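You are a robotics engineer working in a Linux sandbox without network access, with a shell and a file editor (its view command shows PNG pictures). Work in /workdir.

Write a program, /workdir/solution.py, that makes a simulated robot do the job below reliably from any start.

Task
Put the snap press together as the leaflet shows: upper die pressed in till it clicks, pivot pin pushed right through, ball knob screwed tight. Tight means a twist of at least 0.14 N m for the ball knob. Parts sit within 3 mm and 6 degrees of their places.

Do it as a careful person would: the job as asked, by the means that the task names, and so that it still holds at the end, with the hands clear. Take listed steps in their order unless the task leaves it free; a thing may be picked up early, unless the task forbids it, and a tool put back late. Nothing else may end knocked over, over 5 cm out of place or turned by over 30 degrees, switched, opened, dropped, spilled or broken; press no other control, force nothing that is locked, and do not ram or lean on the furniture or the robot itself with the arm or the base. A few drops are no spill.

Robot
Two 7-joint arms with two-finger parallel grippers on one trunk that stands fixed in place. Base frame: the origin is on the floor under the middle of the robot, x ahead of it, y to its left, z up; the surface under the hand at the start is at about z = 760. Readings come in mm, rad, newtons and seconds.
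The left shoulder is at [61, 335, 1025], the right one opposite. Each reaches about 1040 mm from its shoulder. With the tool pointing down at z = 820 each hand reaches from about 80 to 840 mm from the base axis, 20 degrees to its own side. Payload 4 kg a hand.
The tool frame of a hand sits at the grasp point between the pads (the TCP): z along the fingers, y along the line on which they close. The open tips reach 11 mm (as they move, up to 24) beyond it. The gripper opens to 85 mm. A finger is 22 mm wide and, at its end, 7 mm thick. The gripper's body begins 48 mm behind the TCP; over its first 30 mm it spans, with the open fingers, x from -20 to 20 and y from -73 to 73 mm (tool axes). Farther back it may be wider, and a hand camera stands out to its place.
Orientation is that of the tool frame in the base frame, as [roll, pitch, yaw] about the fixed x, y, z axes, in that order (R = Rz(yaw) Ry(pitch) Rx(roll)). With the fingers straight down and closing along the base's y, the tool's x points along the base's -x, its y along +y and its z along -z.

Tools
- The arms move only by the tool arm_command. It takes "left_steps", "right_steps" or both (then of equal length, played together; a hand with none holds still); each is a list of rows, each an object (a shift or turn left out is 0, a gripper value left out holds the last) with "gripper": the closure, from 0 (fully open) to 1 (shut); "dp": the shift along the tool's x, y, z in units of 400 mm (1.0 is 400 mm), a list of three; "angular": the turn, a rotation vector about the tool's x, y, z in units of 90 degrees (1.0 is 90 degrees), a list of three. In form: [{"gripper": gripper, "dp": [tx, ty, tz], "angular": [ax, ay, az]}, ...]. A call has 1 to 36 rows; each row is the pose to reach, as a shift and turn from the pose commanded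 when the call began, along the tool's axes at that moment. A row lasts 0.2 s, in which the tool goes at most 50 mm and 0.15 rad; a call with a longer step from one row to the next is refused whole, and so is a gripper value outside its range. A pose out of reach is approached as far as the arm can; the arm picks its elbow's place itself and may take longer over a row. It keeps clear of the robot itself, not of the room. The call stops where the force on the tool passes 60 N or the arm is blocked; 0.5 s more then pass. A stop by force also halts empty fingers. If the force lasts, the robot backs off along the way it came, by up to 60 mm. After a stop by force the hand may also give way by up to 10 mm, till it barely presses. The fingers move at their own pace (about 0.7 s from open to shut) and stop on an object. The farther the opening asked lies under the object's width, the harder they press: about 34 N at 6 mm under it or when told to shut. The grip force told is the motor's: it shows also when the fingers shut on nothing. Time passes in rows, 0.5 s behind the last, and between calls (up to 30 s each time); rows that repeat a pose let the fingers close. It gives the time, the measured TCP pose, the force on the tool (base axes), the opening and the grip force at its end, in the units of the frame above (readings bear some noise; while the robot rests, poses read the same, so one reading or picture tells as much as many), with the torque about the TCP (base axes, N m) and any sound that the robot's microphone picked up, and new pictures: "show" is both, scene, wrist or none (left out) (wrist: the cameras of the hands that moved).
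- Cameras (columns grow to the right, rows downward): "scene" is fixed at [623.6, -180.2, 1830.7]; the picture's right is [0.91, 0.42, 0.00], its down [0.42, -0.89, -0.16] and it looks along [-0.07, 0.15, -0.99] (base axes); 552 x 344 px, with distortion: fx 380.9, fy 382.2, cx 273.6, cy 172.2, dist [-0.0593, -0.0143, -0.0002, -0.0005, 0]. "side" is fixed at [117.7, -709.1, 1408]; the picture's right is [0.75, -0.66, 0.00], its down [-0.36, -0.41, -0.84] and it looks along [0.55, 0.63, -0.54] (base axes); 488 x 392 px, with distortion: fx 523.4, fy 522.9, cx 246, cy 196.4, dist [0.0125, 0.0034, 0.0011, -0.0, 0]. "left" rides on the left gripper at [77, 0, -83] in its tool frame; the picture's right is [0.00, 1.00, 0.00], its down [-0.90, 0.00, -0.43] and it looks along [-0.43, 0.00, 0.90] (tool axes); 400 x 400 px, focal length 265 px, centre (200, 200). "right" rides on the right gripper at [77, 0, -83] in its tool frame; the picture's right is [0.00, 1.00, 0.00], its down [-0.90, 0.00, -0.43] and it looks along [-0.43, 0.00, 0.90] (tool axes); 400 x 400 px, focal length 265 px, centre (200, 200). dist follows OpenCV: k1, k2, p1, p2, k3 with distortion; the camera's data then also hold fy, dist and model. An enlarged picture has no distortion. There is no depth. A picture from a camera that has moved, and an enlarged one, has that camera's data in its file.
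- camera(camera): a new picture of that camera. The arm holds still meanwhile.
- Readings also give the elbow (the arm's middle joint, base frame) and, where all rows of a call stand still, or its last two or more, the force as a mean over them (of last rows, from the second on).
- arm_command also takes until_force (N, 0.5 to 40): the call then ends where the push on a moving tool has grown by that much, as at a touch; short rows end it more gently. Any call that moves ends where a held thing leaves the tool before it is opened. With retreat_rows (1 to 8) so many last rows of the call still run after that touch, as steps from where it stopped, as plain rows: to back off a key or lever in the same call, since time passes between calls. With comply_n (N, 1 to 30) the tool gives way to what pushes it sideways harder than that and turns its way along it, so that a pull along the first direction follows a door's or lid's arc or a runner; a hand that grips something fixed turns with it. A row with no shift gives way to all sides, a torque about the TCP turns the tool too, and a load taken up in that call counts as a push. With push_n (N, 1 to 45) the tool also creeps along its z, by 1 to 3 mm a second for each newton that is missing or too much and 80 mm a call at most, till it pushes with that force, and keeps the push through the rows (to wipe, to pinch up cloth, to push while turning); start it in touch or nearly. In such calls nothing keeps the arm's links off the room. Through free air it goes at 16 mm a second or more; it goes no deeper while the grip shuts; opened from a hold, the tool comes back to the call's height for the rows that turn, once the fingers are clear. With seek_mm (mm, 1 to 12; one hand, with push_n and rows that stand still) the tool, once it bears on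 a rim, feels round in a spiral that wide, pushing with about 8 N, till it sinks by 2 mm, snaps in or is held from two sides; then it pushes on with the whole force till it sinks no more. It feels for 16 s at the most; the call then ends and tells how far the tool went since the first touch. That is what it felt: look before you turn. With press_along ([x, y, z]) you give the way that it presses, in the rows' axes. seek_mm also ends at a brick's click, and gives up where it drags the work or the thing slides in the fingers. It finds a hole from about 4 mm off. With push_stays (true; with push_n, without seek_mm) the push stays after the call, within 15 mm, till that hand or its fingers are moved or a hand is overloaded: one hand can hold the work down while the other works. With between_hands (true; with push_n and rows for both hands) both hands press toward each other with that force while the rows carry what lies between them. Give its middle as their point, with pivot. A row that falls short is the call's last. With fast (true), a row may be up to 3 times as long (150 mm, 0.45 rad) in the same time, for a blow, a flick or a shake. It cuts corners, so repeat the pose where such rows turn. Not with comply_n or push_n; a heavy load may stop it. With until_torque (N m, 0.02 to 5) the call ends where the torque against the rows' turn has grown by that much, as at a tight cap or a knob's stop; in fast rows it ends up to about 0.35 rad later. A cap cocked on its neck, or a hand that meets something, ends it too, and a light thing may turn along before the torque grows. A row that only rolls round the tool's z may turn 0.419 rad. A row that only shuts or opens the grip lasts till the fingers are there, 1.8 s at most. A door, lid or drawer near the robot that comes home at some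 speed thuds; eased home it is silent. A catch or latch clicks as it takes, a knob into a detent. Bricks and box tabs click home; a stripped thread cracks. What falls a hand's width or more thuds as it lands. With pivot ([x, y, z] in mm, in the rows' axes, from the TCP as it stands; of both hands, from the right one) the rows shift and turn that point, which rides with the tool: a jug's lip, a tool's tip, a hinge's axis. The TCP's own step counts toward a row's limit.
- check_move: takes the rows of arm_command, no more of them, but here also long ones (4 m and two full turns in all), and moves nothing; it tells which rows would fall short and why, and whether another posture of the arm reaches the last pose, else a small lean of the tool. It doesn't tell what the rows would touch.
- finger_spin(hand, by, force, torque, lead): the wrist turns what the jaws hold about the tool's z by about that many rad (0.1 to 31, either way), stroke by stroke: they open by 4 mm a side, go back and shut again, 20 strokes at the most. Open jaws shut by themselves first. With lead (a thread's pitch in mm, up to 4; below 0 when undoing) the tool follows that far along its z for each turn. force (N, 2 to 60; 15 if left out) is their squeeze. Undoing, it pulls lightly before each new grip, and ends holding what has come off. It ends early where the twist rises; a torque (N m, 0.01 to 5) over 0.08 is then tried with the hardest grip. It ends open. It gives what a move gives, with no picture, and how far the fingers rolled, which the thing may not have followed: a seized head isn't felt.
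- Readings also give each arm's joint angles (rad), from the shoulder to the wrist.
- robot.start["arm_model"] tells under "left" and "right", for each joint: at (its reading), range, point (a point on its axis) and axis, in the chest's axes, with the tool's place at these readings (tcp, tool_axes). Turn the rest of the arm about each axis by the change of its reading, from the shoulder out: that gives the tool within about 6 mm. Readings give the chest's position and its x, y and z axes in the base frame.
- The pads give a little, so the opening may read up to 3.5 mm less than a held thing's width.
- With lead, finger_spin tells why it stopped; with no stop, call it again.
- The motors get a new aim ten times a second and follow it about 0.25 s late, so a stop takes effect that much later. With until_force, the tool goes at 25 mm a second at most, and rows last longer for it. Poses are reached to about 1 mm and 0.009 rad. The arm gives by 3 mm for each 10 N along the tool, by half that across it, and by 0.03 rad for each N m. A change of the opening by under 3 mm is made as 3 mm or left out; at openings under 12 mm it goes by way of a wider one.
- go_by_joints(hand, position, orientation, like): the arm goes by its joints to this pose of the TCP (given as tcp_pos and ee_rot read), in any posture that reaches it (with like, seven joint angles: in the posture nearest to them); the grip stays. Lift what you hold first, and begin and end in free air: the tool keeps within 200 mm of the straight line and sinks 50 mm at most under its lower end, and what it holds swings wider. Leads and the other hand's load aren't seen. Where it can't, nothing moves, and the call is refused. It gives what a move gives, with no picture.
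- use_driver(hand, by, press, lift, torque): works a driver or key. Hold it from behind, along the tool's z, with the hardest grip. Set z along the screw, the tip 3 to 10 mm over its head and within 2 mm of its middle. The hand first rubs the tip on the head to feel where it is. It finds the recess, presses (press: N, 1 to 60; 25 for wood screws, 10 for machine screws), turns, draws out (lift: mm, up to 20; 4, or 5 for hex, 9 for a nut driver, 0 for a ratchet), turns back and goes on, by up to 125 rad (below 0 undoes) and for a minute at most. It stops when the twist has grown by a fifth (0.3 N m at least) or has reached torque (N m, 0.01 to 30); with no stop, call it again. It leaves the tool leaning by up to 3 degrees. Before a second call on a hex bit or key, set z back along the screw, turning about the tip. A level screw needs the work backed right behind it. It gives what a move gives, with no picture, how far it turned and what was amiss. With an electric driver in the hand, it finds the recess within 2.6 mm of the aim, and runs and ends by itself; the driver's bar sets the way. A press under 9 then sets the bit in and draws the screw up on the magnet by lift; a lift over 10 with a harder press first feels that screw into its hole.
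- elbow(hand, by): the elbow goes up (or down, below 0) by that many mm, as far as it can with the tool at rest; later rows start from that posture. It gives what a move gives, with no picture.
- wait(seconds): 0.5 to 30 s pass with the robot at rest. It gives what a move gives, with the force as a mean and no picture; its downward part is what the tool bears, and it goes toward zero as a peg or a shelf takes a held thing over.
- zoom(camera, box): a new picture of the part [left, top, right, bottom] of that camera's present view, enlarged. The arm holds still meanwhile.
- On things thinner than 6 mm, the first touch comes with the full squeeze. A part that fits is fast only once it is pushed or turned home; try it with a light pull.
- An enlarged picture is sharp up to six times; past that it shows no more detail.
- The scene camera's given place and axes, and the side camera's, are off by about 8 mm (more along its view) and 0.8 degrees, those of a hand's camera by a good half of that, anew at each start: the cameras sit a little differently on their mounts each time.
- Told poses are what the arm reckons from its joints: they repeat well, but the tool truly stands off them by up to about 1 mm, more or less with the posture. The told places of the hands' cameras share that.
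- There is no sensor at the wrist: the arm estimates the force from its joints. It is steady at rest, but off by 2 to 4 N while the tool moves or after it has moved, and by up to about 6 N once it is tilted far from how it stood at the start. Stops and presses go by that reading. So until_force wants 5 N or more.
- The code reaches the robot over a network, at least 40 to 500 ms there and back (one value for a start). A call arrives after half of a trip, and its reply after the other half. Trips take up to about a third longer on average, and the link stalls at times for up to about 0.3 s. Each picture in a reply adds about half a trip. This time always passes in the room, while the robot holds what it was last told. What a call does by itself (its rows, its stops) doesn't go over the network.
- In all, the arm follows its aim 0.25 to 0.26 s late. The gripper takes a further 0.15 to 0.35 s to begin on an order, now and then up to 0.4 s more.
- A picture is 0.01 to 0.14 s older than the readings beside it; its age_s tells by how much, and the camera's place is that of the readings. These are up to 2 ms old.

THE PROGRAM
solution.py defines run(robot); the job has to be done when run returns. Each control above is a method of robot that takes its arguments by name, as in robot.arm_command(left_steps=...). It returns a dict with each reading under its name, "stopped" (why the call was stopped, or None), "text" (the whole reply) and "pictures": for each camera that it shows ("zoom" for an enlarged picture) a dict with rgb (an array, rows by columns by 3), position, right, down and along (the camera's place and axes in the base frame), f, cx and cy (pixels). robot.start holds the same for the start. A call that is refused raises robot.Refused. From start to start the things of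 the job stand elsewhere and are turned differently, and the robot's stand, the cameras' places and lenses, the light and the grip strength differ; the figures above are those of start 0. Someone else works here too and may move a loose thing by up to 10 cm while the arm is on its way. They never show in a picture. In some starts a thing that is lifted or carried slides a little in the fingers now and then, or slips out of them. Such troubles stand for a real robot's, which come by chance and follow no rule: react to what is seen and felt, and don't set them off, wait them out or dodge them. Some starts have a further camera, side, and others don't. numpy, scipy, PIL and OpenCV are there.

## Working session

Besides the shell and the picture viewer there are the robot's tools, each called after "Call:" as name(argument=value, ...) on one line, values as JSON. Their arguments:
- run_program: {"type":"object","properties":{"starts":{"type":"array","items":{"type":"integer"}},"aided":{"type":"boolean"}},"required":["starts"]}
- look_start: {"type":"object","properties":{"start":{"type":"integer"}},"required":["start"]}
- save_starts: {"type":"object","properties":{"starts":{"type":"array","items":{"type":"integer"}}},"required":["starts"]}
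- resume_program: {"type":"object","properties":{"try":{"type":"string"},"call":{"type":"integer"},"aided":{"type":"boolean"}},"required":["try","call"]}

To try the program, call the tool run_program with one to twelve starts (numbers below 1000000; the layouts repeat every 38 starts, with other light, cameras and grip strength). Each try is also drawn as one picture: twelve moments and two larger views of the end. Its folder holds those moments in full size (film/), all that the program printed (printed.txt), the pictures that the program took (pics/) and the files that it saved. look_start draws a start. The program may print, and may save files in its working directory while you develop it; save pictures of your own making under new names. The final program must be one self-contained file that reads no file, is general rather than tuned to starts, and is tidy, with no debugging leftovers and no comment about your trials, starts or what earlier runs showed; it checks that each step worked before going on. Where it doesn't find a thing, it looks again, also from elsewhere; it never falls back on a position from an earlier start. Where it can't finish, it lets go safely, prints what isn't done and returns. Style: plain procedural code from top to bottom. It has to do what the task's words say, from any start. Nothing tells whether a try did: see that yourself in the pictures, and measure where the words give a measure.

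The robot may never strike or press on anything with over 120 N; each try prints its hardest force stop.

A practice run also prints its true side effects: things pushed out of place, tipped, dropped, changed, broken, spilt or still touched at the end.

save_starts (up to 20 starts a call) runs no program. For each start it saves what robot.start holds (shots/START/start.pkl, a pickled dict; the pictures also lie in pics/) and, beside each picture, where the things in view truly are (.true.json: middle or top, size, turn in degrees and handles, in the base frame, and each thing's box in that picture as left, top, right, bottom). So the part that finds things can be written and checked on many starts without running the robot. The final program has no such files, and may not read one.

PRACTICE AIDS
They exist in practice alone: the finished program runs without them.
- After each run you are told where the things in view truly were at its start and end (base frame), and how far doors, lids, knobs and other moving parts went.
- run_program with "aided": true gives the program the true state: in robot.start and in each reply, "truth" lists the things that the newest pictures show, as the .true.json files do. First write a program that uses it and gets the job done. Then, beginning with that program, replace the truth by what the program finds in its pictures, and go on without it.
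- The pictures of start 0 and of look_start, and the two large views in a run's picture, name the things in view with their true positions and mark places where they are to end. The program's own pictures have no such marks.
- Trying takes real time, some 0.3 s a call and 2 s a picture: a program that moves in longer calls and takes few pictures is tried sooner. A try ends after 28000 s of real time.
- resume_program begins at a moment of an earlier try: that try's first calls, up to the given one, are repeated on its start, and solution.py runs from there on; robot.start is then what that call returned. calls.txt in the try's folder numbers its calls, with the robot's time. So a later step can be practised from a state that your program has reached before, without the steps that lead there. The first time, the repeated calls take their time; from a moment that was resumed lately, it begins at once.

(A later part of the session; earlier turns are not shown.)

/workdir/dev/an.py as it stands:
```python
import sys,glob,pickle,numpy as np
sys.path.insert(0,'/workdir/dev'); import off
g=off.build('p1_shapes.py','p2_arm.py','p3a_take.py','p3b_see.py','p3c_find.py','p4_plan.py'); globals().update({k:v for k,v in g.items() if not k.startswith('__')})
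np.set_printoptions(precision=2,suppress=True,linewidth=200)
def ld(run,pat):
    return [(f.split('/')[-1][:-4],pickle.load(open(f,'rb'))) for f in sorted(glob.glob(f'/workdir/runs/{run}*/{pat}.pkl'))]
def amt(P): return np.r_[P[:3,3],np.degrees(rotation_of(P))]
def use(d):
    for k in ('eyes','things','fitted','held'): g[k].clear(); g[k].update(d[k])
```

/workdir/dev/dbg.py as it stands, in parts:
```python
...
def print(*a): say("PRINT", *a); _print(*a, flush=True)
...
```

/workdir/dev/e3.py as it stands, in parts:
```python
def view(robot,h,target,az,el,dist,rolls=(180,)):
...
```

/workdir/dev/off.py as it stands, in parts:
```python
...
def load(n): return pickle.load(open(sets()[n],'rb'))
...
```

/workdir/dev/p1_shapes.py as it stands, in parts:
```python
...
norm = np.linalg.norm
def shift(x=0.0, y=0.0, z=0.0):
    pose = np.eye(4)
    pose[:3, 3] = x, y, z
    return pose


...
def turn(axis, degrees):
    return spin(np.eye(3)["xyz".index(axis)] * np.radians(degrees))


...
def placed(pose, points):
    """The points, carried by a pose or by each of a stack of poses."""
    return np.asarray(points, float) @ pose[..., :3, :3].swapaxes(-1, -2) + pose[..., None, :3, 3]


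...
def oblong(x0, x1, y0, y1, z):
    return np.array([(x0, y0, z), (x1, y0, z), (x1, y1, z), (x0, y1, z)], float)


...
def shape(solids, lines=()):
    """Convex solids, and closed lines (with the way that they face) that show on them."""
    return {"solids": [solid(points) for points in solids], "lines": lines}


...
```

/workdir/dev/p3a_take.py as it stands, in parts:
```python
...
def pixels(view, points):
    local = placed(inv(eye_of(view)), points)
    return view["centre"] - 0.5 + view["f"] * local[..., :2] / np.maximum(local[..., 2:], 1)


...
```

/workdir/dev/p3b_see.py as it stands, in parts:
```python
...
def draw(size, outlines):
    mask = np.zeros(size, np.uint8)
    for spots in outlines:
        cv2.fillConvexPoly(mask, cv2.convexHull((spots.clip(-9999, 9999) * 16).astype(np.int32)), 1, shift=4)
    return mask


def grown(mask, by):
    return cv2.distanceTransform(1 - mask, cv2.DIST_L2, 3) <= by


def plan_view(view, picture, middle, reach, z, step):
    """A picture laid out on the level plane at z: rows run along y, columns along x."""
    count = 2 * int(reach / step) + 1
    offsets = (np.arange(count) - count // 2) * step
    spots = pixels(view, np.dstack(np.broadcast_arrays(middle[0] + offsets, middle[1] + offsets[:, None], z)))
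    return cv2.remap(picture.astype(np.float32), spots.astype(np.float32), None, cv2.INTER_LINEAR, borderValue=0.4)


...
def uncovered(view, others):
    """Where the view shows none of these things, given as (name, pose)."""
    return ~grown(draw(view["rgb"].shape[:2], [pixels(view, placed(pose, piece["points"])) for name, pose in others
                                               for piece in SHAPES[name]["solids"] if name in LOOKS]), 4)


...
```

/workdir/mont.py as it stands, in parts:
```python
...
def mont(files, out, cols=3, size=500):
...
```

```bash
cd /workdir; for s in 40 45; do echo "== $s"; sed -n '7,48p' runs/026_start$s/printed.txt | cut -c1-175; done; echo == 42; grep -n -A22 "===== upper die" runs/026_start42/printed.txt | head -50 | cut -c1-175
```

```text
== 40
[54 223s] ===== lower die
[61 241s]  v03_r_lowerdie [710.7 301.5 785.8] z[ 0. -0.  1.] sup 1.00 truth [711.0, 303.0, 786.0] y-100.0 t0
[61 243s]  plan left body slope 20 cost 3.4 9
[69 255s]  last_look left lower die [ 0.49 -0.56  0.59]
[75 262s]  grip left lower die 32.8 -> 23.7 [-1.1 -0.7  0. ]
[97 312s]  v04_m_lowerdie moved [-4.33  0.63 -0.55] [-0.4 -4.1 -1.2] sup [0.99 1.   0.97] [0.9  0.9  0.97] frame moved [0.1 0.7] 
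[110 326s]  STOPPED arm_command stopped in row 1 (left hand): the held thing left the tool; the commanded pose is now the measured one
[121 345s]  v05_m_lowerdie moved [-0.    0.23  0.06] [ 0.2  2.1 -0.1] sup [0. 1.] [0.97 0.93] frame moved [-0.6  0.4] 
[121 345s]  check lower die 1.92 d[ 0.67 -0.21  0.02] tilt[ 2.2 -0.3] yaw -0.2 truth [606.0, -13.0, 801.0] y-36.0 t0
[121 345s] ===== spring
[134 361s]  v06_r_spring [527.9 207.5 776. ] z[ 0. -0.  1.] sup 0.99 truth [528.0, 209.0, 776.0] y43.0 t0
[134 363s]  plan right top slope 70 cost 0.5 12
[150 384s]  last_look right spring [0.46 0.41 0.52]
[155 389s]  grip right spring 40.5 -> 31.6 [ 0.2 -0.5  0.4]
[159 396s]  STOPPED go_by_joints stopped (right hand): the held thing left the tool; the commanded pose is now the measured one
[159 396s]  TEXT heard: thud
spring: the spring slipped out of the fingers
[159 396s] ===== recover
[160 398s]  TEXT heard: thud, thud
[189 433s]  v07_m_lowerdie moved [ 0.01 -0.63 -0.23] [-0.6 -1.2  0. ] sup [1. 1.] [0.98 0.96] frame moved [ 0.7 -0.5] 
[189 433s]  check lower die 0.61 d[-0.05 -0.33 -0.26] tilt[1.  0.2] yaw -0.1 truth [606.0, -13.0, 801.0] y-36.0 t0
[189 433s] ===== spring
[198 446s]  v08_r_spring None truth [644.0, -361.0, 16.0] y-84.0 t90
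[210 473s]  v09_survey kno[706 262 804] lev[447 -33 777] ram[723 352 812] spr[ 568 -161  775] pin[565 341 785] upper die:NONE
[222 497s]  v10_r_spring [ 584.7 -173.9  770.1] z[ 0.99 -0.13 -0.03] sup 0.68 truth [644.0, -361.0, 16.0] y-84.0 t90
spring: no hand can take the spring where it is
[222 498s] ===== recover
[248 532s]  v11_m_lowerdie moved [ 0.25 -0.18 -0.08] [ 0.  -1.2 -0.2] sup [0.97 1.  ] [0.94 0.98] frame moved [ 0.1 -0.5] 
[248 532s]  check lower die 0.27 d[ 0.13 -0.03 -0.24] tilt[-0.2  0.2] yaw -0.3 truth [606.0, -13.0, 801.0] y-36.0 t0
[248 532s] ===== spring
[256 544s]  v12_r_spring [ 569.  -163.   776.1] z[0. 0. 1.] sup 0.31 truth [644.0, -361.0, 16.0] y-84.0 t90
[267 569s]  v13_survey kno[706 262 804] lev[447 -35 777] ram[723 352 812] spr[ 567 -163  776] pin[566 341 785] upper die:NONE
[275 586s]  v14_r_spring [ 568.8 -161.9  772.5] z[ 0.86  0.51 -0.06] sup 0.38 truth [644.0, -361.0, 16.0] y-84.0 t90
[278 591s]  v15_r_spring None truth [644.0, -361.0, 16.0] y-84.0 t90
[280 593s]  v16_r_spring None truth [644.0, -361.0, 16.0] y-84.0 t90
[283 596s]  v17_r_spring None truth [644.0, -361.0, 16.0] y-84.0 t90
[286 599s]  v18_r_spring None truth [644.0, -361.0, 16.0] y-84.0 t90
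[293 607s]  v19_r_spring None truth [644.0, -361.0, 16.0] y-84.0 t90
[296 612s]  v20_r_spring None truth [644.0, -361.0, 16.0] y-84.0 t90
spring: the spring was not found
[296 612s] ===== recover
[322 645s]  v21_m_lowerdie moved [ 0.09 -0.99  0.38] [0.5 0.8 0. ] sup [1. 1.] [0.99 0.95] frame moved [ 0.3 -1.3] 
== 45
[62 213s] ===== lower die
[70 237s]  v03_r_lowerdie [710.6 129.1 785.8] z[0. 0. 1.] sup 1.00 truth [712.0, 128.0, 786.0] y-92.0 t0
[70 240s]  plan right body slope 20 cost 3.0 10
[83 260s]  last_look right lower die [ 1.88 -0.99  0.55]
[93 271s]  grip right lower die 32.4 -> 24.2 [-0.9  0.1  3.2]
[120 324s]  v04_m_lowerdie moved [ 0.22  0.13 -1.87] [ 0.1 -2.8  0.1] sup [1.   0.97 0.98] [0.99 0.96 0.91] frame moved [-1.2  0.2] 
[142 352s]  v05_m_lowerdie moved [ 0.98 -0.43 -0.07] [ 0.  -0.6  0. ] sup [1. 1.] [0.86 0.89] frame moved [0.4 0.1] 
[142 352s]  check lower die 0.75 d[ 0.58 -0.47  0.07] tilt[-0.6  0.2] yaw -0.1 truth [595.0, -85.0, 801.0] y-101.0 t0
[142 352s] ===== spring
[148 362s]  v06_r_spring [446.1 -52.  775.8] z[-0. -0.  1.] sup 0.96 truth [446.0, -52.0, 776.0] y-68.0 t0
[148 363s]  plan right top slope 89 cost 0.1 12
[151 368s]  last_look right spring [-0.12  0.05  0.06]
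[162 376s]  grip right spring 39.8 -> 31.2 [-0.5  0.8  0.9]
[187 424s]  v07_m_spring moved [-1.29 -0.52 -1.35] [ 1.6 -0.2 -0.1] sup [0.84 0.73 0.62] [0.74 0.81 0.85] frame moved [ 0.4 -0. ] 
[200 437s]  ease r went -0.3 short 1.78 F [-0.5  -1.43  3.9 ]
[213 453s]  v08_m_spring moved [ 0.81  0.16 -0.83] [-0.2  0.1 -0.1] sup [0.9  0.67] [0.85 0.88] frame moved [0.4 0.2] 
[213 453s]  check spring 0.76 d[ 0.31 -0.08 -0.67] tilt[0.1 0.1] yaw -0.1 truth [596.0, -85.0, 928.0] y-101.0 t0
[213 453s] ===== ram
[228 471s]  v09_r_ram [712.1 174.2 812.4] z[ 0. -0.  1.] sup 0.93 truth [713.0, 173.0, 812.0] y-92.0 t180
[228 474s]  plan left head slope 75 cost 0.6 84
[233 482s]  last_look left ram [-0.31 -0.46 -0.59]
[241 489s]  grip left ram 42.1 -> 32.4 [-0.8  0.8 -2.4]
[243 492s]  STOPPED arm_command stopped in row 4 (left hand): the held thing left the tool; the commanded pose is now the measured one
ram: the ram slipped out of the fingers
[243 492s] ===== recover
[259 513s]  v10_m_spring moved [0.17 0.4  0.4 ] [ 0.3 -0.3 -0. ] sup [0.97 1.  ] [0.81 0.91] frame moved [ 0.2 -0.4] 
[259 513s]  check spring 0.77 d[ 0.28  0.6  -0.38] tilt[-0.2 -0.2] yaw 0.3 truth [596.0, -85.0, 928.0] y-101.0 t0
[259 513s] ===== ram
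[267 527s]  v11_r_ram [735.1 153.5 776.6] z[0.87 0.49 0.1 ] sup 0.41 truth [746.0, 172.0, 792.0] y-90.0 t67
[278 552s]  v12_survey kno[710  83 804] lev[ 443 -252  785] ram[745 170 772] pin[ 614 -331  778] upp[616 199 772]
[289 575s]  v13_r_ram [750.8 188.5 776.5] z[ 0.95 -0.27 -0.18] sup 0.35 truth [746.0, 172.0, 792.0] y-90.0 t67
[296 586s]  v14_r_ram None truth [746.0, 172.0, 792.0] y-90.0 t67
[298 588s]  v15_r_ram None truth [746.0, 172.0, 792.0] y-90.0 t67
[304 595s]  v16_r_ram None truth [746.0, 172.0, 792.0] y-90.0 t67
[306 598s]  v17_r_ram None truth [746.0, 172.0, 792.0] y-90.0 t67
[308 602s]  v18_r_ram None truth [746.0, 172.0, 792.0] y-90.0 t67
[310 605s]  v19_r_ram None truth [746.0, 172.0, 792.0] y-90.0 t67
[315 612s]  v20_r_ram None truth [746.0, 172.0, 792.0] y-90.0 t67
[317 616s]  v21_r_ram None truth [746.0, 172.0, 792.0] y-90.0 t67
ram: the ram was not found
[317 616s] ===== recover
[330 634s]  v22_m_spring moved [0.11 0.2  0.02] [ 0.2  0.2 -0. ] sup [0.94 0.99] [0.87 0.91] frame moved [0.2 0. ] 
== 42
32:[293 644s] ===== upper die
33-[303 659s]  v12_r_upperdie [667.5 182.5 772.2] z[ 0. -0.  1.] sup 1.00 truth [667.0, 183.0, 772.0] y-86.0 t180
34-[303 660s]  plan left stem slope 89 cost 6.4 4
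35-[307 669s]  last_look left upper die [0.18 0.28 0.04]
36-upper die: the fingers missed the upper die
37-[319 679s] ===== recover
38-[334 703s]  v13_m_ram moved [ 0.38  0.01 -0.24] [ 0.4 -0.2  0. ] sup [0.87 0.9 ] [0.81 0.89] frame moved [ 0.  -0.9] 
39-[334 703s]  check ram 1.96 d[ 0.58  1.85 -0.23] tilt[-0.2 -1. ] yaw 0.0 truth [627.0, -90.0, 910.0] y-83.0 t180
40:[334 703s] ===== upper die
41-[344 715s]  v14_r_upperdie None truth [606.0, 135.0, 772.0] y-84.0 t180
42-[357 740s]  v15_survey kno[748  64 804] lev[ 456 -155  769] pin[ 627 -309  778] upp[606 135 772]
43-[364 755s]  v16_r_upperdie [605.1 133.4 772.4] z[-0. -0.  1.] sup 0.98 truth [606.0, 135.0, 772.0] y-84.0 t180
44-[364 756s]  plan left stem slope 89 cost 6.4 6
45-[368 761s]  last_look left upper die [ 1.06  0.63 -0.09]
46-[376 767s]  grip left upper die 16.3 -> 8.0 [-1.1 -0.3 -0.9]
47-[378 770s]  hand_over left
48-[393 798s]  v17_m_upperdie moved [ 0.39  0.01 -1.28] [ 0.5 -0.6 -0. ] sup [0.92 0.98] [0.92 0.  ] frame moved [ 0.  -1.7] 
49-[398 804s]  grip right upper die 30.8 -> 21.7 [-0.5 -1.   1.5]
50-[406 821s]  STOPPED go_by_joints stopped (right hand): the held thing left the tool; the commanded pose is now the measured one
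51-[406 821s]  TEXT heard: thud
52-upper die: the upper die slipped out of the fingers
53-[406 821s] ===== recover
54-[419 847s]  v18_m_ram moved [-0.06  0.79 -0.11] [-0.1 -0.1 -0.1] sup [0.84 0.89] [0.79 0.88] frame moved [-0.3  0.5] 
55-[419 847s]  check ram 2.21 d[ 0.83  2.03 -0.24] tilt[-0.3 -1. ] yaw 0.3 truth [627.0, -90.0, 910.0] y-83.0 t180
56:[419 847s] ===== upper die
57-[429 859s]  v19_r_upperdie None truth [653.0, -31.0, 791.0] y-131.0 t90
58-[442 884s]  v20_survey kno[748  64 804] lev[ 445 -149  769] pin[ 627 -310  778] upp[ 340 -320  772]
59-[445 895s]  v21_r_upperdie [ 368.2 -279.8  773.7] z[0.48 0.88 0.  ] sup 0.42 truth [653.0, -31.0, 791.0] y-131.0 t90
60-[452 905s]  v22_r_upperdie None truth [653.0, -31.0, 791.0] y-131.0 t90
61-[463 919s]  v23_r_upperdie None truth [653.0, -31.0, 791.0] y-131.0 t90
62-[465 921s]  v24_r_upperdie None truth [653.0, -31.0, 791.0] y-131.0 t90
63-[467 923s]  v25_r_upperdie None truth [653.0, -31.0, 791.0] y-131.0 t90
64-[474 932s]  v26_r_upperdie None truth [653.0, -31.0, 791.0] y-131.0 t90
65-[476 934s]  v27_r_upperdie None truth [653.0, -31.0, 791.0] y-131.0 t90
66-upper die: the upper die was not found
67-[476 934s] ===== recover
68-[488 957s]  v28_m_ram moved [ 0.11 -0.51 -0.03] [ 0.2 -0.  -0. ] sup [0.86 0.9 ] [0.78 0.91] frame moved [ 0.1 -0.7] 
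69-[488 957s]  check ram 2.41 d[ 0.88  2.23 -0.19] tilt[-0.4 -1.2] yaw 0.2 truth [627.0, -90.0, 910.0] y-83.0 t180
70:[488 957s] ===== upper die
71-[502 980s]  v29_survey kno[748  64 804] lev[ 447 -150  769] pin[ 628 -308  778] upp[ 336 -319  771]
72-[505 989s]  v30_r_upperdie [ 343.9 -308.9  768.3] z[-0.99 -0.11 -0.  ] sup 0.44 truth [653.0, -31.0, 791.0] y-131.0 t90
73-[512 998s]  v31_r_upperdie None truth [653.0, -31.0, 791.0] y-131.0 t90
74-[514 1001s]  v32_r_upperdie None truth [653.0, -31.0, 791.0] y-131.0 t90
75-[521 1010s]  v33_r_upperdie None truth [653.0, -31.0, 791.0] y-131.0 t90
76-[525 1014s]  v34_r_upperdie None truth [653.0, -31.0, 791.0] y-131.0 t90
77-[530 1021s]  v35_r_upperdie None truth [653.0, -31.0, 791.0] y-131.0 t90
78-[532 1023s]  v36_r_upperdie None truth [653.0, -31.0, 791.0] y-131.0 t90
79-upper die: the upper die was not found
80-[532 1023s] ===== recover
81-[544 1043s]  v37_m_ram moved [ 0.04 -0.64 -0.05] [ 0.1 -0.1  0. ] sup [0.89 0.89] [0.77 0.89] frame moved [-0.  -0.8] 
```

```bash
cd /workdir; grep -n -A48 "===== lever" runs/026_start41/printed.txt | head -62 | cut -c1-175; python3 mont.py /tmp/m.png 2 900 $(ls runs/026_start41/v2[2-3]_*lever.jpg) 2>&1 | tail -1; cat mont.py
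```

```text
134:[730 1567s] ===== lever
135-[737 1587s]  v22_r_lever [ 446.9 -216.5  784.4] z[ 0.04 -0.02  1.  ] sup 0.87 truth [447.0, -216.0, 785.0] y62.0 t0
136-[737 1588s]  plan right -95 slope 69 cost 0.5 32
137-[741 1597s]  last_look right lever [-1.11 -2.3   0.16]
138-[746 1602s]  grip right lever 20.2 -> 11.9 [ 0.1 -1.1  0.5]
139-[770 1688s]  v23_m_lever moved [ 2.01  0.39 -1.59] [-0.5  0.8  0. ] sup [0.86 0.83 0.9 ] [0.28 0.54 0.57] frame moved [0.5 0.6] 
140-[778 1705s]  ease r went 4.3 short 1.85 F [-2.79 -0.2   1.6 ]
141-[784 1714s]  ease r went 4.9 short 1.62 F [-2.58 -1.79 -1.9 ]
142-[786 1722s]  ease r went 16.3 short 7.47 F [-1.16 -3.39  0.4 ]
143-[803 1759s]  v24_m_lever moved [-3.71  0.56 -0.03] [ 0.4 18.2 -0.7] sup [0.86 0.91 0.86] [0.11 0.52 0.59] frame moved [0.6 0.5] 
144-[815 1780s]  ease r went 3.2 short 2.44 F [-3.23 -1.14  1.2 ]
145-[821 1789s]  ease r went 4.7 short 1.67 F [-2.31 -2.67  1.4 ]
146-[823 1797s]  ease r went 14.4 short 9.45 F [-2.03 -2.45  1.7 ]
147-[842 1843s]  v25_m_lever moved [-0.89 -0.92 -2.49] [ 0.3 18.  -0.2] sup [0.82 0.93 0.77] [0.97 0.55 0.79] frame moved [-1.  -0.7] 
148-[856 1873s]  ease r went 6.5 short 15.42 F [-2.02 -2.56  0.8 ]
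149-[857 1875s]  TEXT heard: thud
150-[858 1875s]  TEXT heard: thud
151-lever: the lever didn't go in
152-[858 1875s] ===== recover
153-[885 1933s]  v26_m_upperdie moved [ 0.11 -0.34  0.02] [-0.2 -0.   0. ] sup [1.   0.98] [1.   0.97] frame moved [-0.4 -0.2] 
154-[885 1933s]  check upper die 0.56 d[-0.01  0.35 -0.32] tilt[0.4 0.2] yaw 0.2 truth [589.0, 48.0, 860.0] y44.0 t180
155:[885 1933s] ===== lever
156-[889 1946s]  hand_over right
157-[889 1946s]  put_down right
158-lever: the hands can't bring the lever to the press
159-[896 1968s] ===== recover
160-[919 2008s]  v27_m_upperdie moved [-0.05 -0.37  0.1 ] [ 0.  -0.1  0. ] sup [0.98 1.  ] [0.95 0.97] frame moved [ 0.1 -0.4] 
161-[919 2008s]  check upper die 0.55 d[-0.04  0.38 -0.3 ] tilt[0.3 0.2] yaw 0.7 truth [589.0, 48.0, 860.0] y44.0 t180
162:[919 2008s] ===== lever
163-[925 2030s]  v28_r_lever [694.8  70.6 767. ] z[ 0.94  0.32 -0.08] sup 0.82 truth [696.0, 71.0, 768.0] y-71.0 t90
164-[925 2031s]  plan left -55 slope 70 cost 9.4 8
165-[929 2045s]  last_look left lever [-0.08 -0.38 -0.41]
166-[940 2054s]  grip left lever 29.9 -> 22.0 [-0.4  0.9  1.5]
167-[942 2058s]  hand_over left
168-[955 2085s]  v29_m_lever moved [-0.8   0.01  0.14] [-0.7  2.6 -0.4] sup [0.9  0.95] [0.   0.78] frame moved [0.2 0. ] 
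169-[960 2092s]  grip right lever 20.2 -> 11.9 [-1.8  2.3  0.5]
170-[971 2121s]  hand_over right
171-[982 2145s]  v30_m_lever moved [ 2.25 -0.04 -0.07] [-0.1 -0.1  0.5] sup [0.94 0.92] [0.   0.84] frame moved [ 1.  -0.5] 
172-[992 2157s]  grip left lever 29.9 -> 22.0 [-0.3  2.2  0.3]
173-[1026 2231s]  v31_m_lever moved [ 0.04 -0.58  1.03] [-1.4  0.2 -0.3] sup [0.94 0.94 0.89] [0.81 0.88 0.93] frame moved [-1.   1.2] 
174-[1036 2247s]  ease l went 20.8 short 1.51 F [ 2.46  1.88 -3.41]
175-[1054 2274s]  v32_m_lever moved [ 0.44 -0.88 -0.27] [-0.1 -0.2  0. ] sup [0.98 0.98] [0.76 0.91] frame moved [ 0.4 -1. ] 
176-[1054 2274s]  check lever 0.27 d[ 0.02 -0.   -0.36] tilt[-0.2  0.1] yaw -0.0 truth [588.0, 50.0, 974.0] y-94.0 t0
177-[1054 2274s] ===== pin
178-[1064 2292s]  v33_r_pin [ 616.8 -181.   776.9] z[-1.   -0.07  0.02] sup 0.93 truth [617.0, -181.0, 778.0] y-85.0 t90
179-[1064 2293s]  plan left head slope 61 cost 2.1 9
180-[1074 2309s]  last_look left pin [-0.2   0.39 -0.14]
181-[1081 2316s]  grip left pin 26.6 -> 17.6 [ 1.6 -0.3 -1. ]
182-[1099 2351s]  v34_m_pin moved [-0.66 -0.22 -1.05] [ 0.  -1.9 -0.1] sup [0.97 0.97 0.97] [0.85 0.93 0.72] frame moved [0.4 0.5] lever d[ 0.02 -0.   -0.36] tilt[-0.2  0.1] y
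183-[1106 2357s]  frame_given -1.88 [-0.96  0.73 -0.8 ]
184-[1108 2359s]  frame_given -0.91 [-0.15 -0.71 -2.1 ]
185-[1110 2362s]  frame_given -1.37 [-0.03  0.4  -2.2 ]
186-[1112 2366s]  frame_given -1.97 [-0.21  0.08 -0.7 ]
187-[1127 2387s]  v35_m_pin moved [-0.12 -0.83  0.87] [ 0.   0.  -0.1] sup [0.98 0.98] [0.88 0.94] frame moved [-1.2 -0.6] lever d[ 0.02 -0.   -0.36] tilt[-0.2  0.1] yaw -0.0 
188-[1127 2387s]  check pin 1.26 d[ 0.98 -0.72  0.34] tilt[ 0. -0.] yaw -0.1 truth [579.0, -37.0, 968.0] y-95.0 t91
189-[1127 2387s] ===== knob
190-[1138 2403s]  v36_r_knob [753.3 152.7 804.4] z[0. 0. 1.] sup 0.97 truth [754.0, 153.0, 804.0] y-87.0 t0
191-[1138 2403s]  plan left 75 slope 74 cost 0.4 14
192-[1143 2410s]  last_look left knob [ 0.13  0.09 -0.34]
193-[1151 2416s]  grip left knob 44.3 -> 35.3 [ 0.4  0.4 -0.4]
194-[1170 2454s]  v37_m_knob moved [-0.03 -0.11 -0.94] [0.3 0.7 0.1] sup [0.99 1.   0.96] [0.87 0.   0.  ] frame moved [0.6 0. ] lever d[ 0.46 -0.52 -0.55] tilt[-0.  -0.5] yaw
195-[1188 2479s]  v38_m_knob moved [ 0.02  0.49 -0.31] [ 0.3  0.2 -0. ] sup [1.   0.98] [0.97 0.93] frame moved [ 0.6 -0.1] lever d[-0.16 -0.37 -0.75] tilt[-0.2 -0.2] yaw -0.2
import sys, cv2, numpy as np
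def mont(files, out, cols=3, size=500):
    ims=[]
    for f in files:
        im=cv2.imread(f) if isinstance(f,str) else f
        s=size/max(im.shape[:2])
        im=cv2.resize(im,None,fx=s,fy=s,interpolation=cv2.INTER_CUBIC if s>1 else cv2.INTER_AREA)
        c=np.zeros((size,size,3),np.uint8); c[:im.shape[0],:im.shape[1]]=im
        if isinstance(f,str): cv2.putText(c,'/'.join(f.split('/')[-3::2])[-28:],(3,13),0,0.42,(0,255,255),1)
        ims.append(c)
    while len(ims)%cols: ims.append(np.zeros_like(ims[0]))
    cv2.imwrite(out,np.vstack([np.hstack(ims[i:i+cols]) for i in range(0,len(ims),cols)]))
if __name__=="__main__":
    mont(sys.argv[4:],sys.argv[1],int(sys.argv[2]),int(sys.argv[3]))
```

```bash
cd /workdir; python3 -c "
import cv2,numpy as np
a=[cv2.imread('runs/026_start41/'+f) for f in ('v22_r_lever.jpg','v23_m_lever.jpg')]
a[0]=cv2.copyMakeBorder(a[0],0,0,0,600,0)
cv2.imwrite('/tmp/m.png',cv2.resize(np.vstack(a),None,fx=0.8,fy=0.8,interpolation=cv2.INTER_AREA))"
```

```text
(no output)
```

View /tmp/m.png

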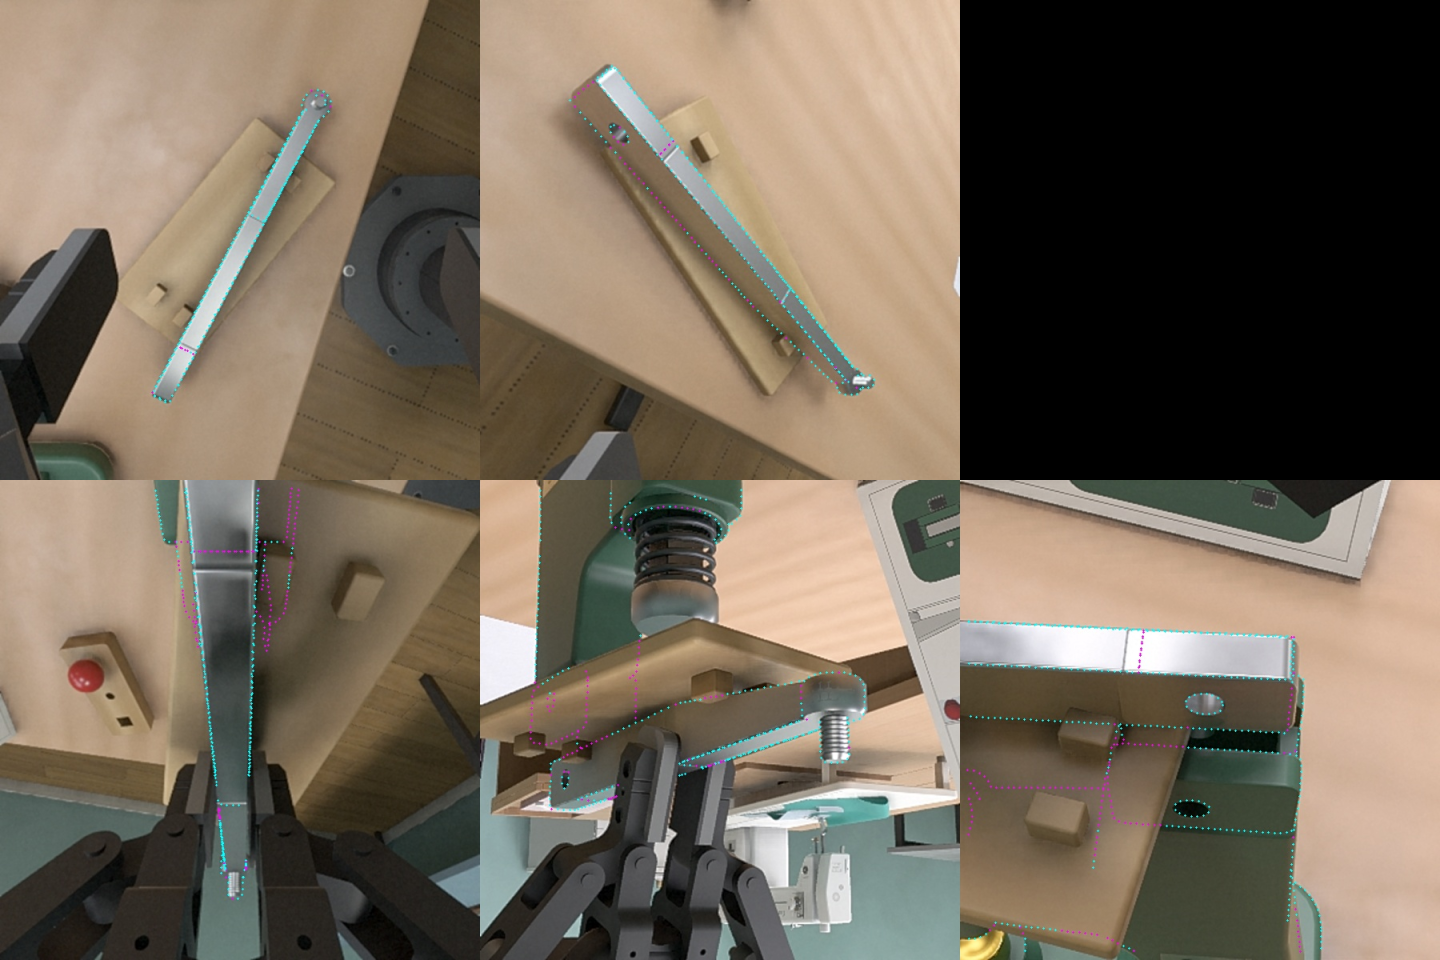

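```bash
cd /workdir; python3 - <<'EOF'
import json,glob,numpy as np
for n in range(20):
    T={}
    for f in glob.glob(f'shots/{n}/**/*.true.json',recursive=True):
        d=json.load(open(f))
        for t in (d if isinstance(d,list) else d.get('things',[])): T[t['name']]=t
    if 'press lever' not in T: print(n,'-'); continue
    l=T['press lever']; r=T.get('lever rest')
    s=''
    if r:
        a=np.radians(r['yaw']); d=np.array(l['centre'][:2])-r['centre'][:2]
        s='rest %s yaw %d size %s | lever in rest (%.0f,%.0f) dyaw %d'%(r['centre'],r['yaw'],r['size'],d@[np.cos(a),np.sin(a)],d@[-np.sin(a),np.cos(a)],(l['yaw']-r['yaw']+180)%360-180)
    print(n,l['centre'],l['tilt'],s, [k for k in T if k not in ('snap press frame','lower die','return spring','square ram','press lever','pivot pin','upper die','ball knob','die rack','lever rest','pin cradle','snap press leaflet')])
EOF
python3 - <<'EOF'
import sys; sys.path.insert(0,'/workdir')
import glob
from mont import mont
mont([glob.glob(f'/workdir/runs/026_start{s}/v02_survey.jpg')[0] for s in (38,39,40,42,45,47)],'/tmp/m.png',2,800)
import cv2
im=cv2.imread('/tmp/m.png'); import numpy as np
cv2.imwrite('/tmp/m.png',np.vstack([im[i*800:i*800+500] for i in range(3)]))
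EOF
```

```text
0 [468.0, -221.0, 785.0] 0 rest [469.0, -238.0, 768.0] yaw -88 size [150.0, 70.0, 16.0] | lever in rest (-17,-0) dyaw 0 []
1 [618.0, -180.0, 785.0] 0 rest [659.0, -172.0, 768.0] yaw -40 size [150.0, 70.0, 16.0] | lever in rest (-26,-32) dyaw -11 []
2 [451.0, -32.0, 779.0] 6 rest [448.0, -176.0, 768.0] yaw -103 size [150.0, 70.0, 16.0] | lever in rest (-141,-29) dyaw 4 []
3 [447.0, -216.0, 785.0] 0 rest [459.0, -217.0, 768.0] yaw -130 size [150.0, 70.0, 16.0] | lever in rest (7,-10) dyaw -168 []
4 [447.0, -150.0, 768.0] 90 rest [473.0, -272.0, 768.0] yaw -108 size [150.0, 70.0, 16.0] | lever in rest (-108,-62) dyaw 170 []
5 [509.0, -146.0, 768.0] 90 rest [423.0, -222.0, 768.0] yaw -108 size [150.0, 70.0, 16.0] | lever in rest (-99,58) dyaw 20 []
6 [483.0, 27.0, 777.0] 0 rest [373.0, -272.0, 768.0] yaw -108 size [150.0, 70.0, 16.0] | lever in rest (-318,12) dyaw -33 []
7 [443.0, -251.0, 785.0] 0 rest [445.0, -268.0, 768.0] yaw -84 size [150.0, 70.0, 16.0] | lever in rest (-17,-0) dyaw 0 []
8 [414.0, -289.0, 777.0] 0 rest [423.0, -172.0, 768.0] yaw -108 size [150.0, 70.0, 16.0] | lever in rest (114,28) dyaw 156 []
9 [503.0, -161.0, 785.0] 0 rest [502.0, -178.0, 768.0] yaw -93 size [150.0, 70.0, 16.0] | lever in rest (-17,0) dyaw 0 []
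10 [444.0, -267.0, 785.0] 0 rest [430.0, -209.0, 768.0] yaw -108 size [150.0, 70.0, 16.0] | lever in rest (51,31) dyaw -180 []
11 -
12 [763.0, -239.0, 777.0] 0 rest [598.0, -212.0, 768.0] yaw -63 size [150.0, 70.0, 16.0] | lever in rest (99,135) dyaw 110 []
13 [405.0, -191.0, 768.0] 90 rest [473.0, -222.0, 768.0] yaw -108 size [150.0, 70.0, 16.0] | lever in rest (-8,-74) dyaw 172 []
14 [294.0, -350.0, 777.0] 0 rest [373.0, -272.0, 768.0] yaw -108 size [150.0, 70.0, 16.0] | lever in rest (99,-51) dyaw -172 []
15 [626.0, -198.0, 785.0] 0 rest [633.0, -239.0, 768.0] yaw -41 size [150.0, 70.0, 16.0] | lever in rest (-32,26) dyaw 172 []
16 [467.0, -238.0, 785.0] 0 rest [461.0, -220.0, 768.0] yaw -112 size [150.0, 70.0, 16.0] | lever in rest (14,12) dyaw -123 []
17 [509.0, -289.0, 785.0] 0 rest [506.0, -327.0, 768.0] yaw -93 size [150.0, 70.0, 16.0] | lever in rest (-38,1) dyaw -177 []
18 [329.0, -284.0, 768.0] 90 rest [403.0, -305.0, 768.0] yaw -106 size [150.0, 70.0, 16.0] | lever in rest (0,-77) dyaw 7 []
19 [401.0, -302.0, 785.0] 0 rest [404.0, -318.0, 768.0] yaw -81 size [150.0, 70.0, 16.0] | lever in rest (-16,-0) dyaw 0 []
```

View /tmp/m.png

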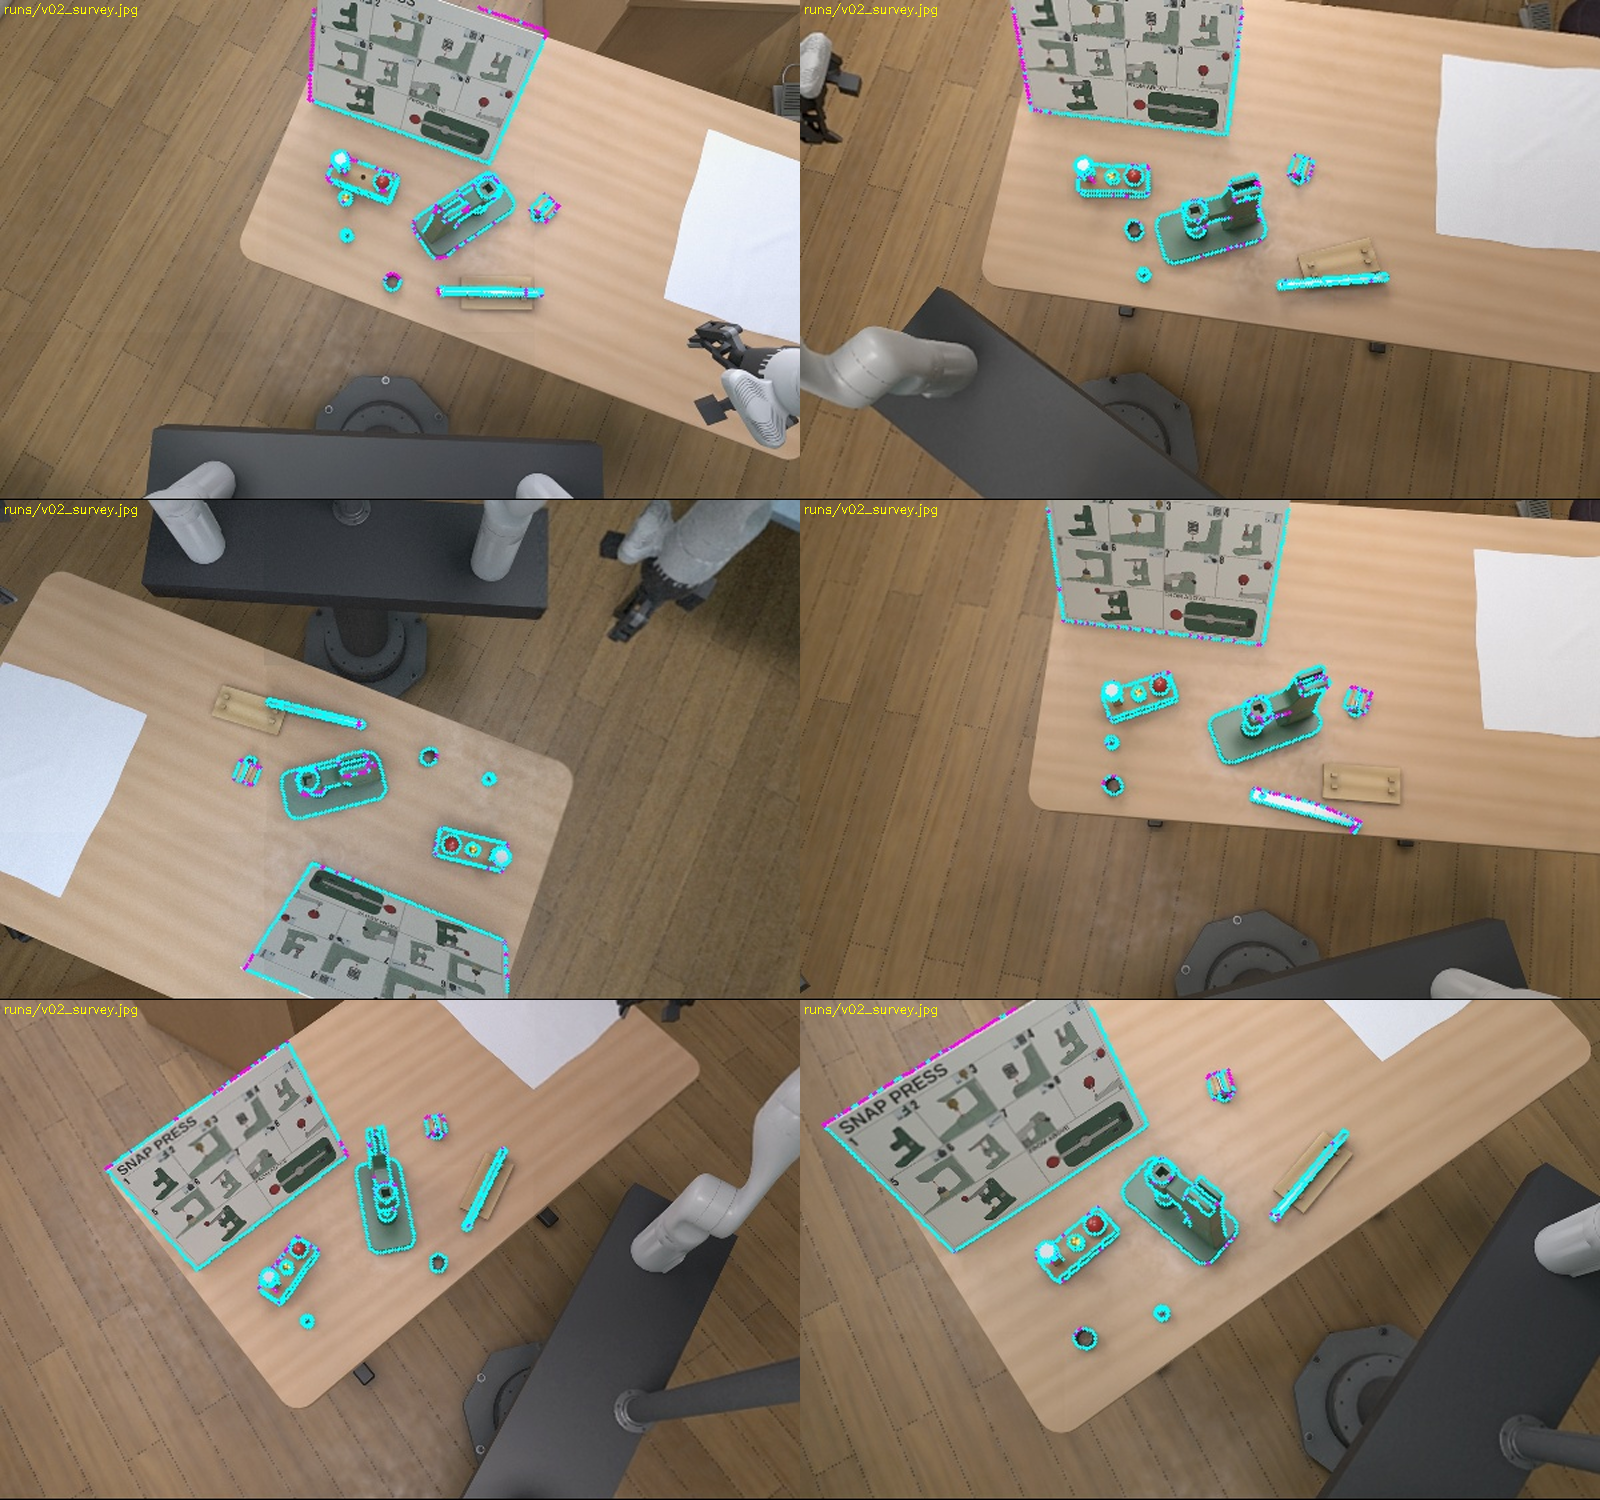

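```bash
cd /workdir/dev; cat > /tmp/r.py <<'EOF'
import sys; sys.path.insert(0,'/workdir/dev')
from an import *
import off
def tones(view):
    logs = np.log(cv2.GaussianBlur(view["rgb"].astype(np.float32), (0, 0), 0.8) + 4)
    t = np.dstack([logs[..., 0] - logs[..., 1], logs[..., 1] - logs[..., 2], logs[..., 1]])
    sample, wood = t[::4, ::4].reshape(-1, 3), np.array([0.22, 0.22, 4.9])
    for _ in range(4):
        like = norm((sample - wood) / (0.12, 0.14, 0.8), axis=1) < 1
        wood = np.median(sample[like], axis=0) if like.mean() > 0.03 else wood
    return t-wood
ims=[]
for s in range(38,50):
    for f,d in ld('026_start%d'%s,'v02_survey')+ld('026_start%d'%s,'v*_r_lever')[:1]:
        use(d); t=d['truth'].get('lever rest')
        if not t: continue
        P=shift(*t['centre'][:2],760)@turn('z',t['yaw'])
        for v in d['views'][-1:]:
            T=tones(v); m=draw(T.shape[:2],[pixels(v,placed(P,oblong(-68,68,-28,28,8)))])
            if m.sum()<50: continue
            lev=~uncovered(v,[('lever',d['poses']['lever'])]) if 'lever' in d['poses'] else m*0>0
            ring=grown(m,m.sum()**.5*0.5)&~grown(m,m.sum()**.5*0.2)&~lev
            a=T[(m>0)&~lev]; b=T[ring]
            print(s,f[:9],'rest',np.median(a,0),'b-a q10 %.2f'%np.quantile(a[:,1]-a[:,0],.1),'table',np.median(b,0),'b-a q75 %.2f'%np.quantile(b[:,1]-b[:,0],.75))
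            if v['camera']!='scene' and len(ims)<4:
                ims.append((255*plan_view(v,v['rgb'][...,1]/255.,P[:3,3],100,776,0.25)).clip(0,255).astype(np.uint8))
                M=cv2.getRotationMatrix2D((400,400),t['yaw'],1); ims[-1]=cv2.warpAffine(ims[-1],M,(801,801))[200:600]
cv2.imwrite('/tmp/m.png',np.vstack([np.hstack(ims[:2]),np.hstack(ims[2:4])]))
EOF
python3 /tmp/r.py
```

```text
38 v02_surve rest [-0.03  0.02 -0.16] b-a q10 0.02 table [-0.01 -0.03  0.01] b-a q75 -0.01
39 v02_surve rest [-0.02  0.07 -0.05] b-a q10 0.07 table [-0.   -0.02 -0.03] b-a q75 -0.00
40 v02_surve rest [-0.01  0.11 -0.  ] b-a q10 0.10 table [ 0.01  0.01 -0.01] b-a q75 0.01
41 v02_surve rest [-0.01  0.09  0.17] b-a q10 0.08 table [0.   0.   0.21] b-a q75 0.01
41 v22_r_lev rest [-0.01  0.12 -0.08] b-a q10 0.10 table [ 0.01  0.01 -0.07] b-a q75 0.02
42 v02_surve rest [-0.02  0.07 -0.02] b-a q10 0.08 table [-0.   -0.02 -0.01] b-a q75 -0.00
43 v02_surve rest [-0.03  0.06  0.03] b-a q10 0.07 table [-0.01 -0.02  0.01] b-a q75 -0.01
43 v22_r_lev rest [-0.01  0.11 -0.02] b-a q10 0.10 table [ 0.01  0.01 -0.07] b-a q75 -0.00
44 v02_surve rest [-0.02  0.06  0.02] b-a q10 0.07 table [-0.01 -0.03  0.02] b-a q75 -0.01
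44 v18_r_lev rest [-0.03  0.11  0.17] b-a q10 0.12 table [-0.03 -0.02 -0.26] b-a q75 0.07
45 v02_surve rest [-0.    0.08  0.02] b-a q10 0.07 table [0.02 0.   0.15] b-a q75 -0.02
47 v02_surve rest [-0.02  0.06 -0.04] b-a q10 0.05 table [ 0.   -0.02  0.09] b-a q75 -0.01
47 v16_r_lev rest [-0.01  0.08 -0.31] b-a q10 0.06 table [ 0.01  0.01 -0.06] b-a q75 0.01
48 v02_surve rest [-0.02  0.08 -0.07] b-a q10 0.07 table [ 0.01 -0.01 -0.01] b-a q75 -0.01
48 v20_r_lev rest [-0.08 -0.02 -0.97] b-a q10 -0.09 table [-0.   -0.01 -0.1 ] b-a q75 0.01
49 v18_r_lev rest [-0.01  0.16 -0.12] b-a q10 0.13 table [ 0.02  0.04 -0.36] b-a q75 0.04
```

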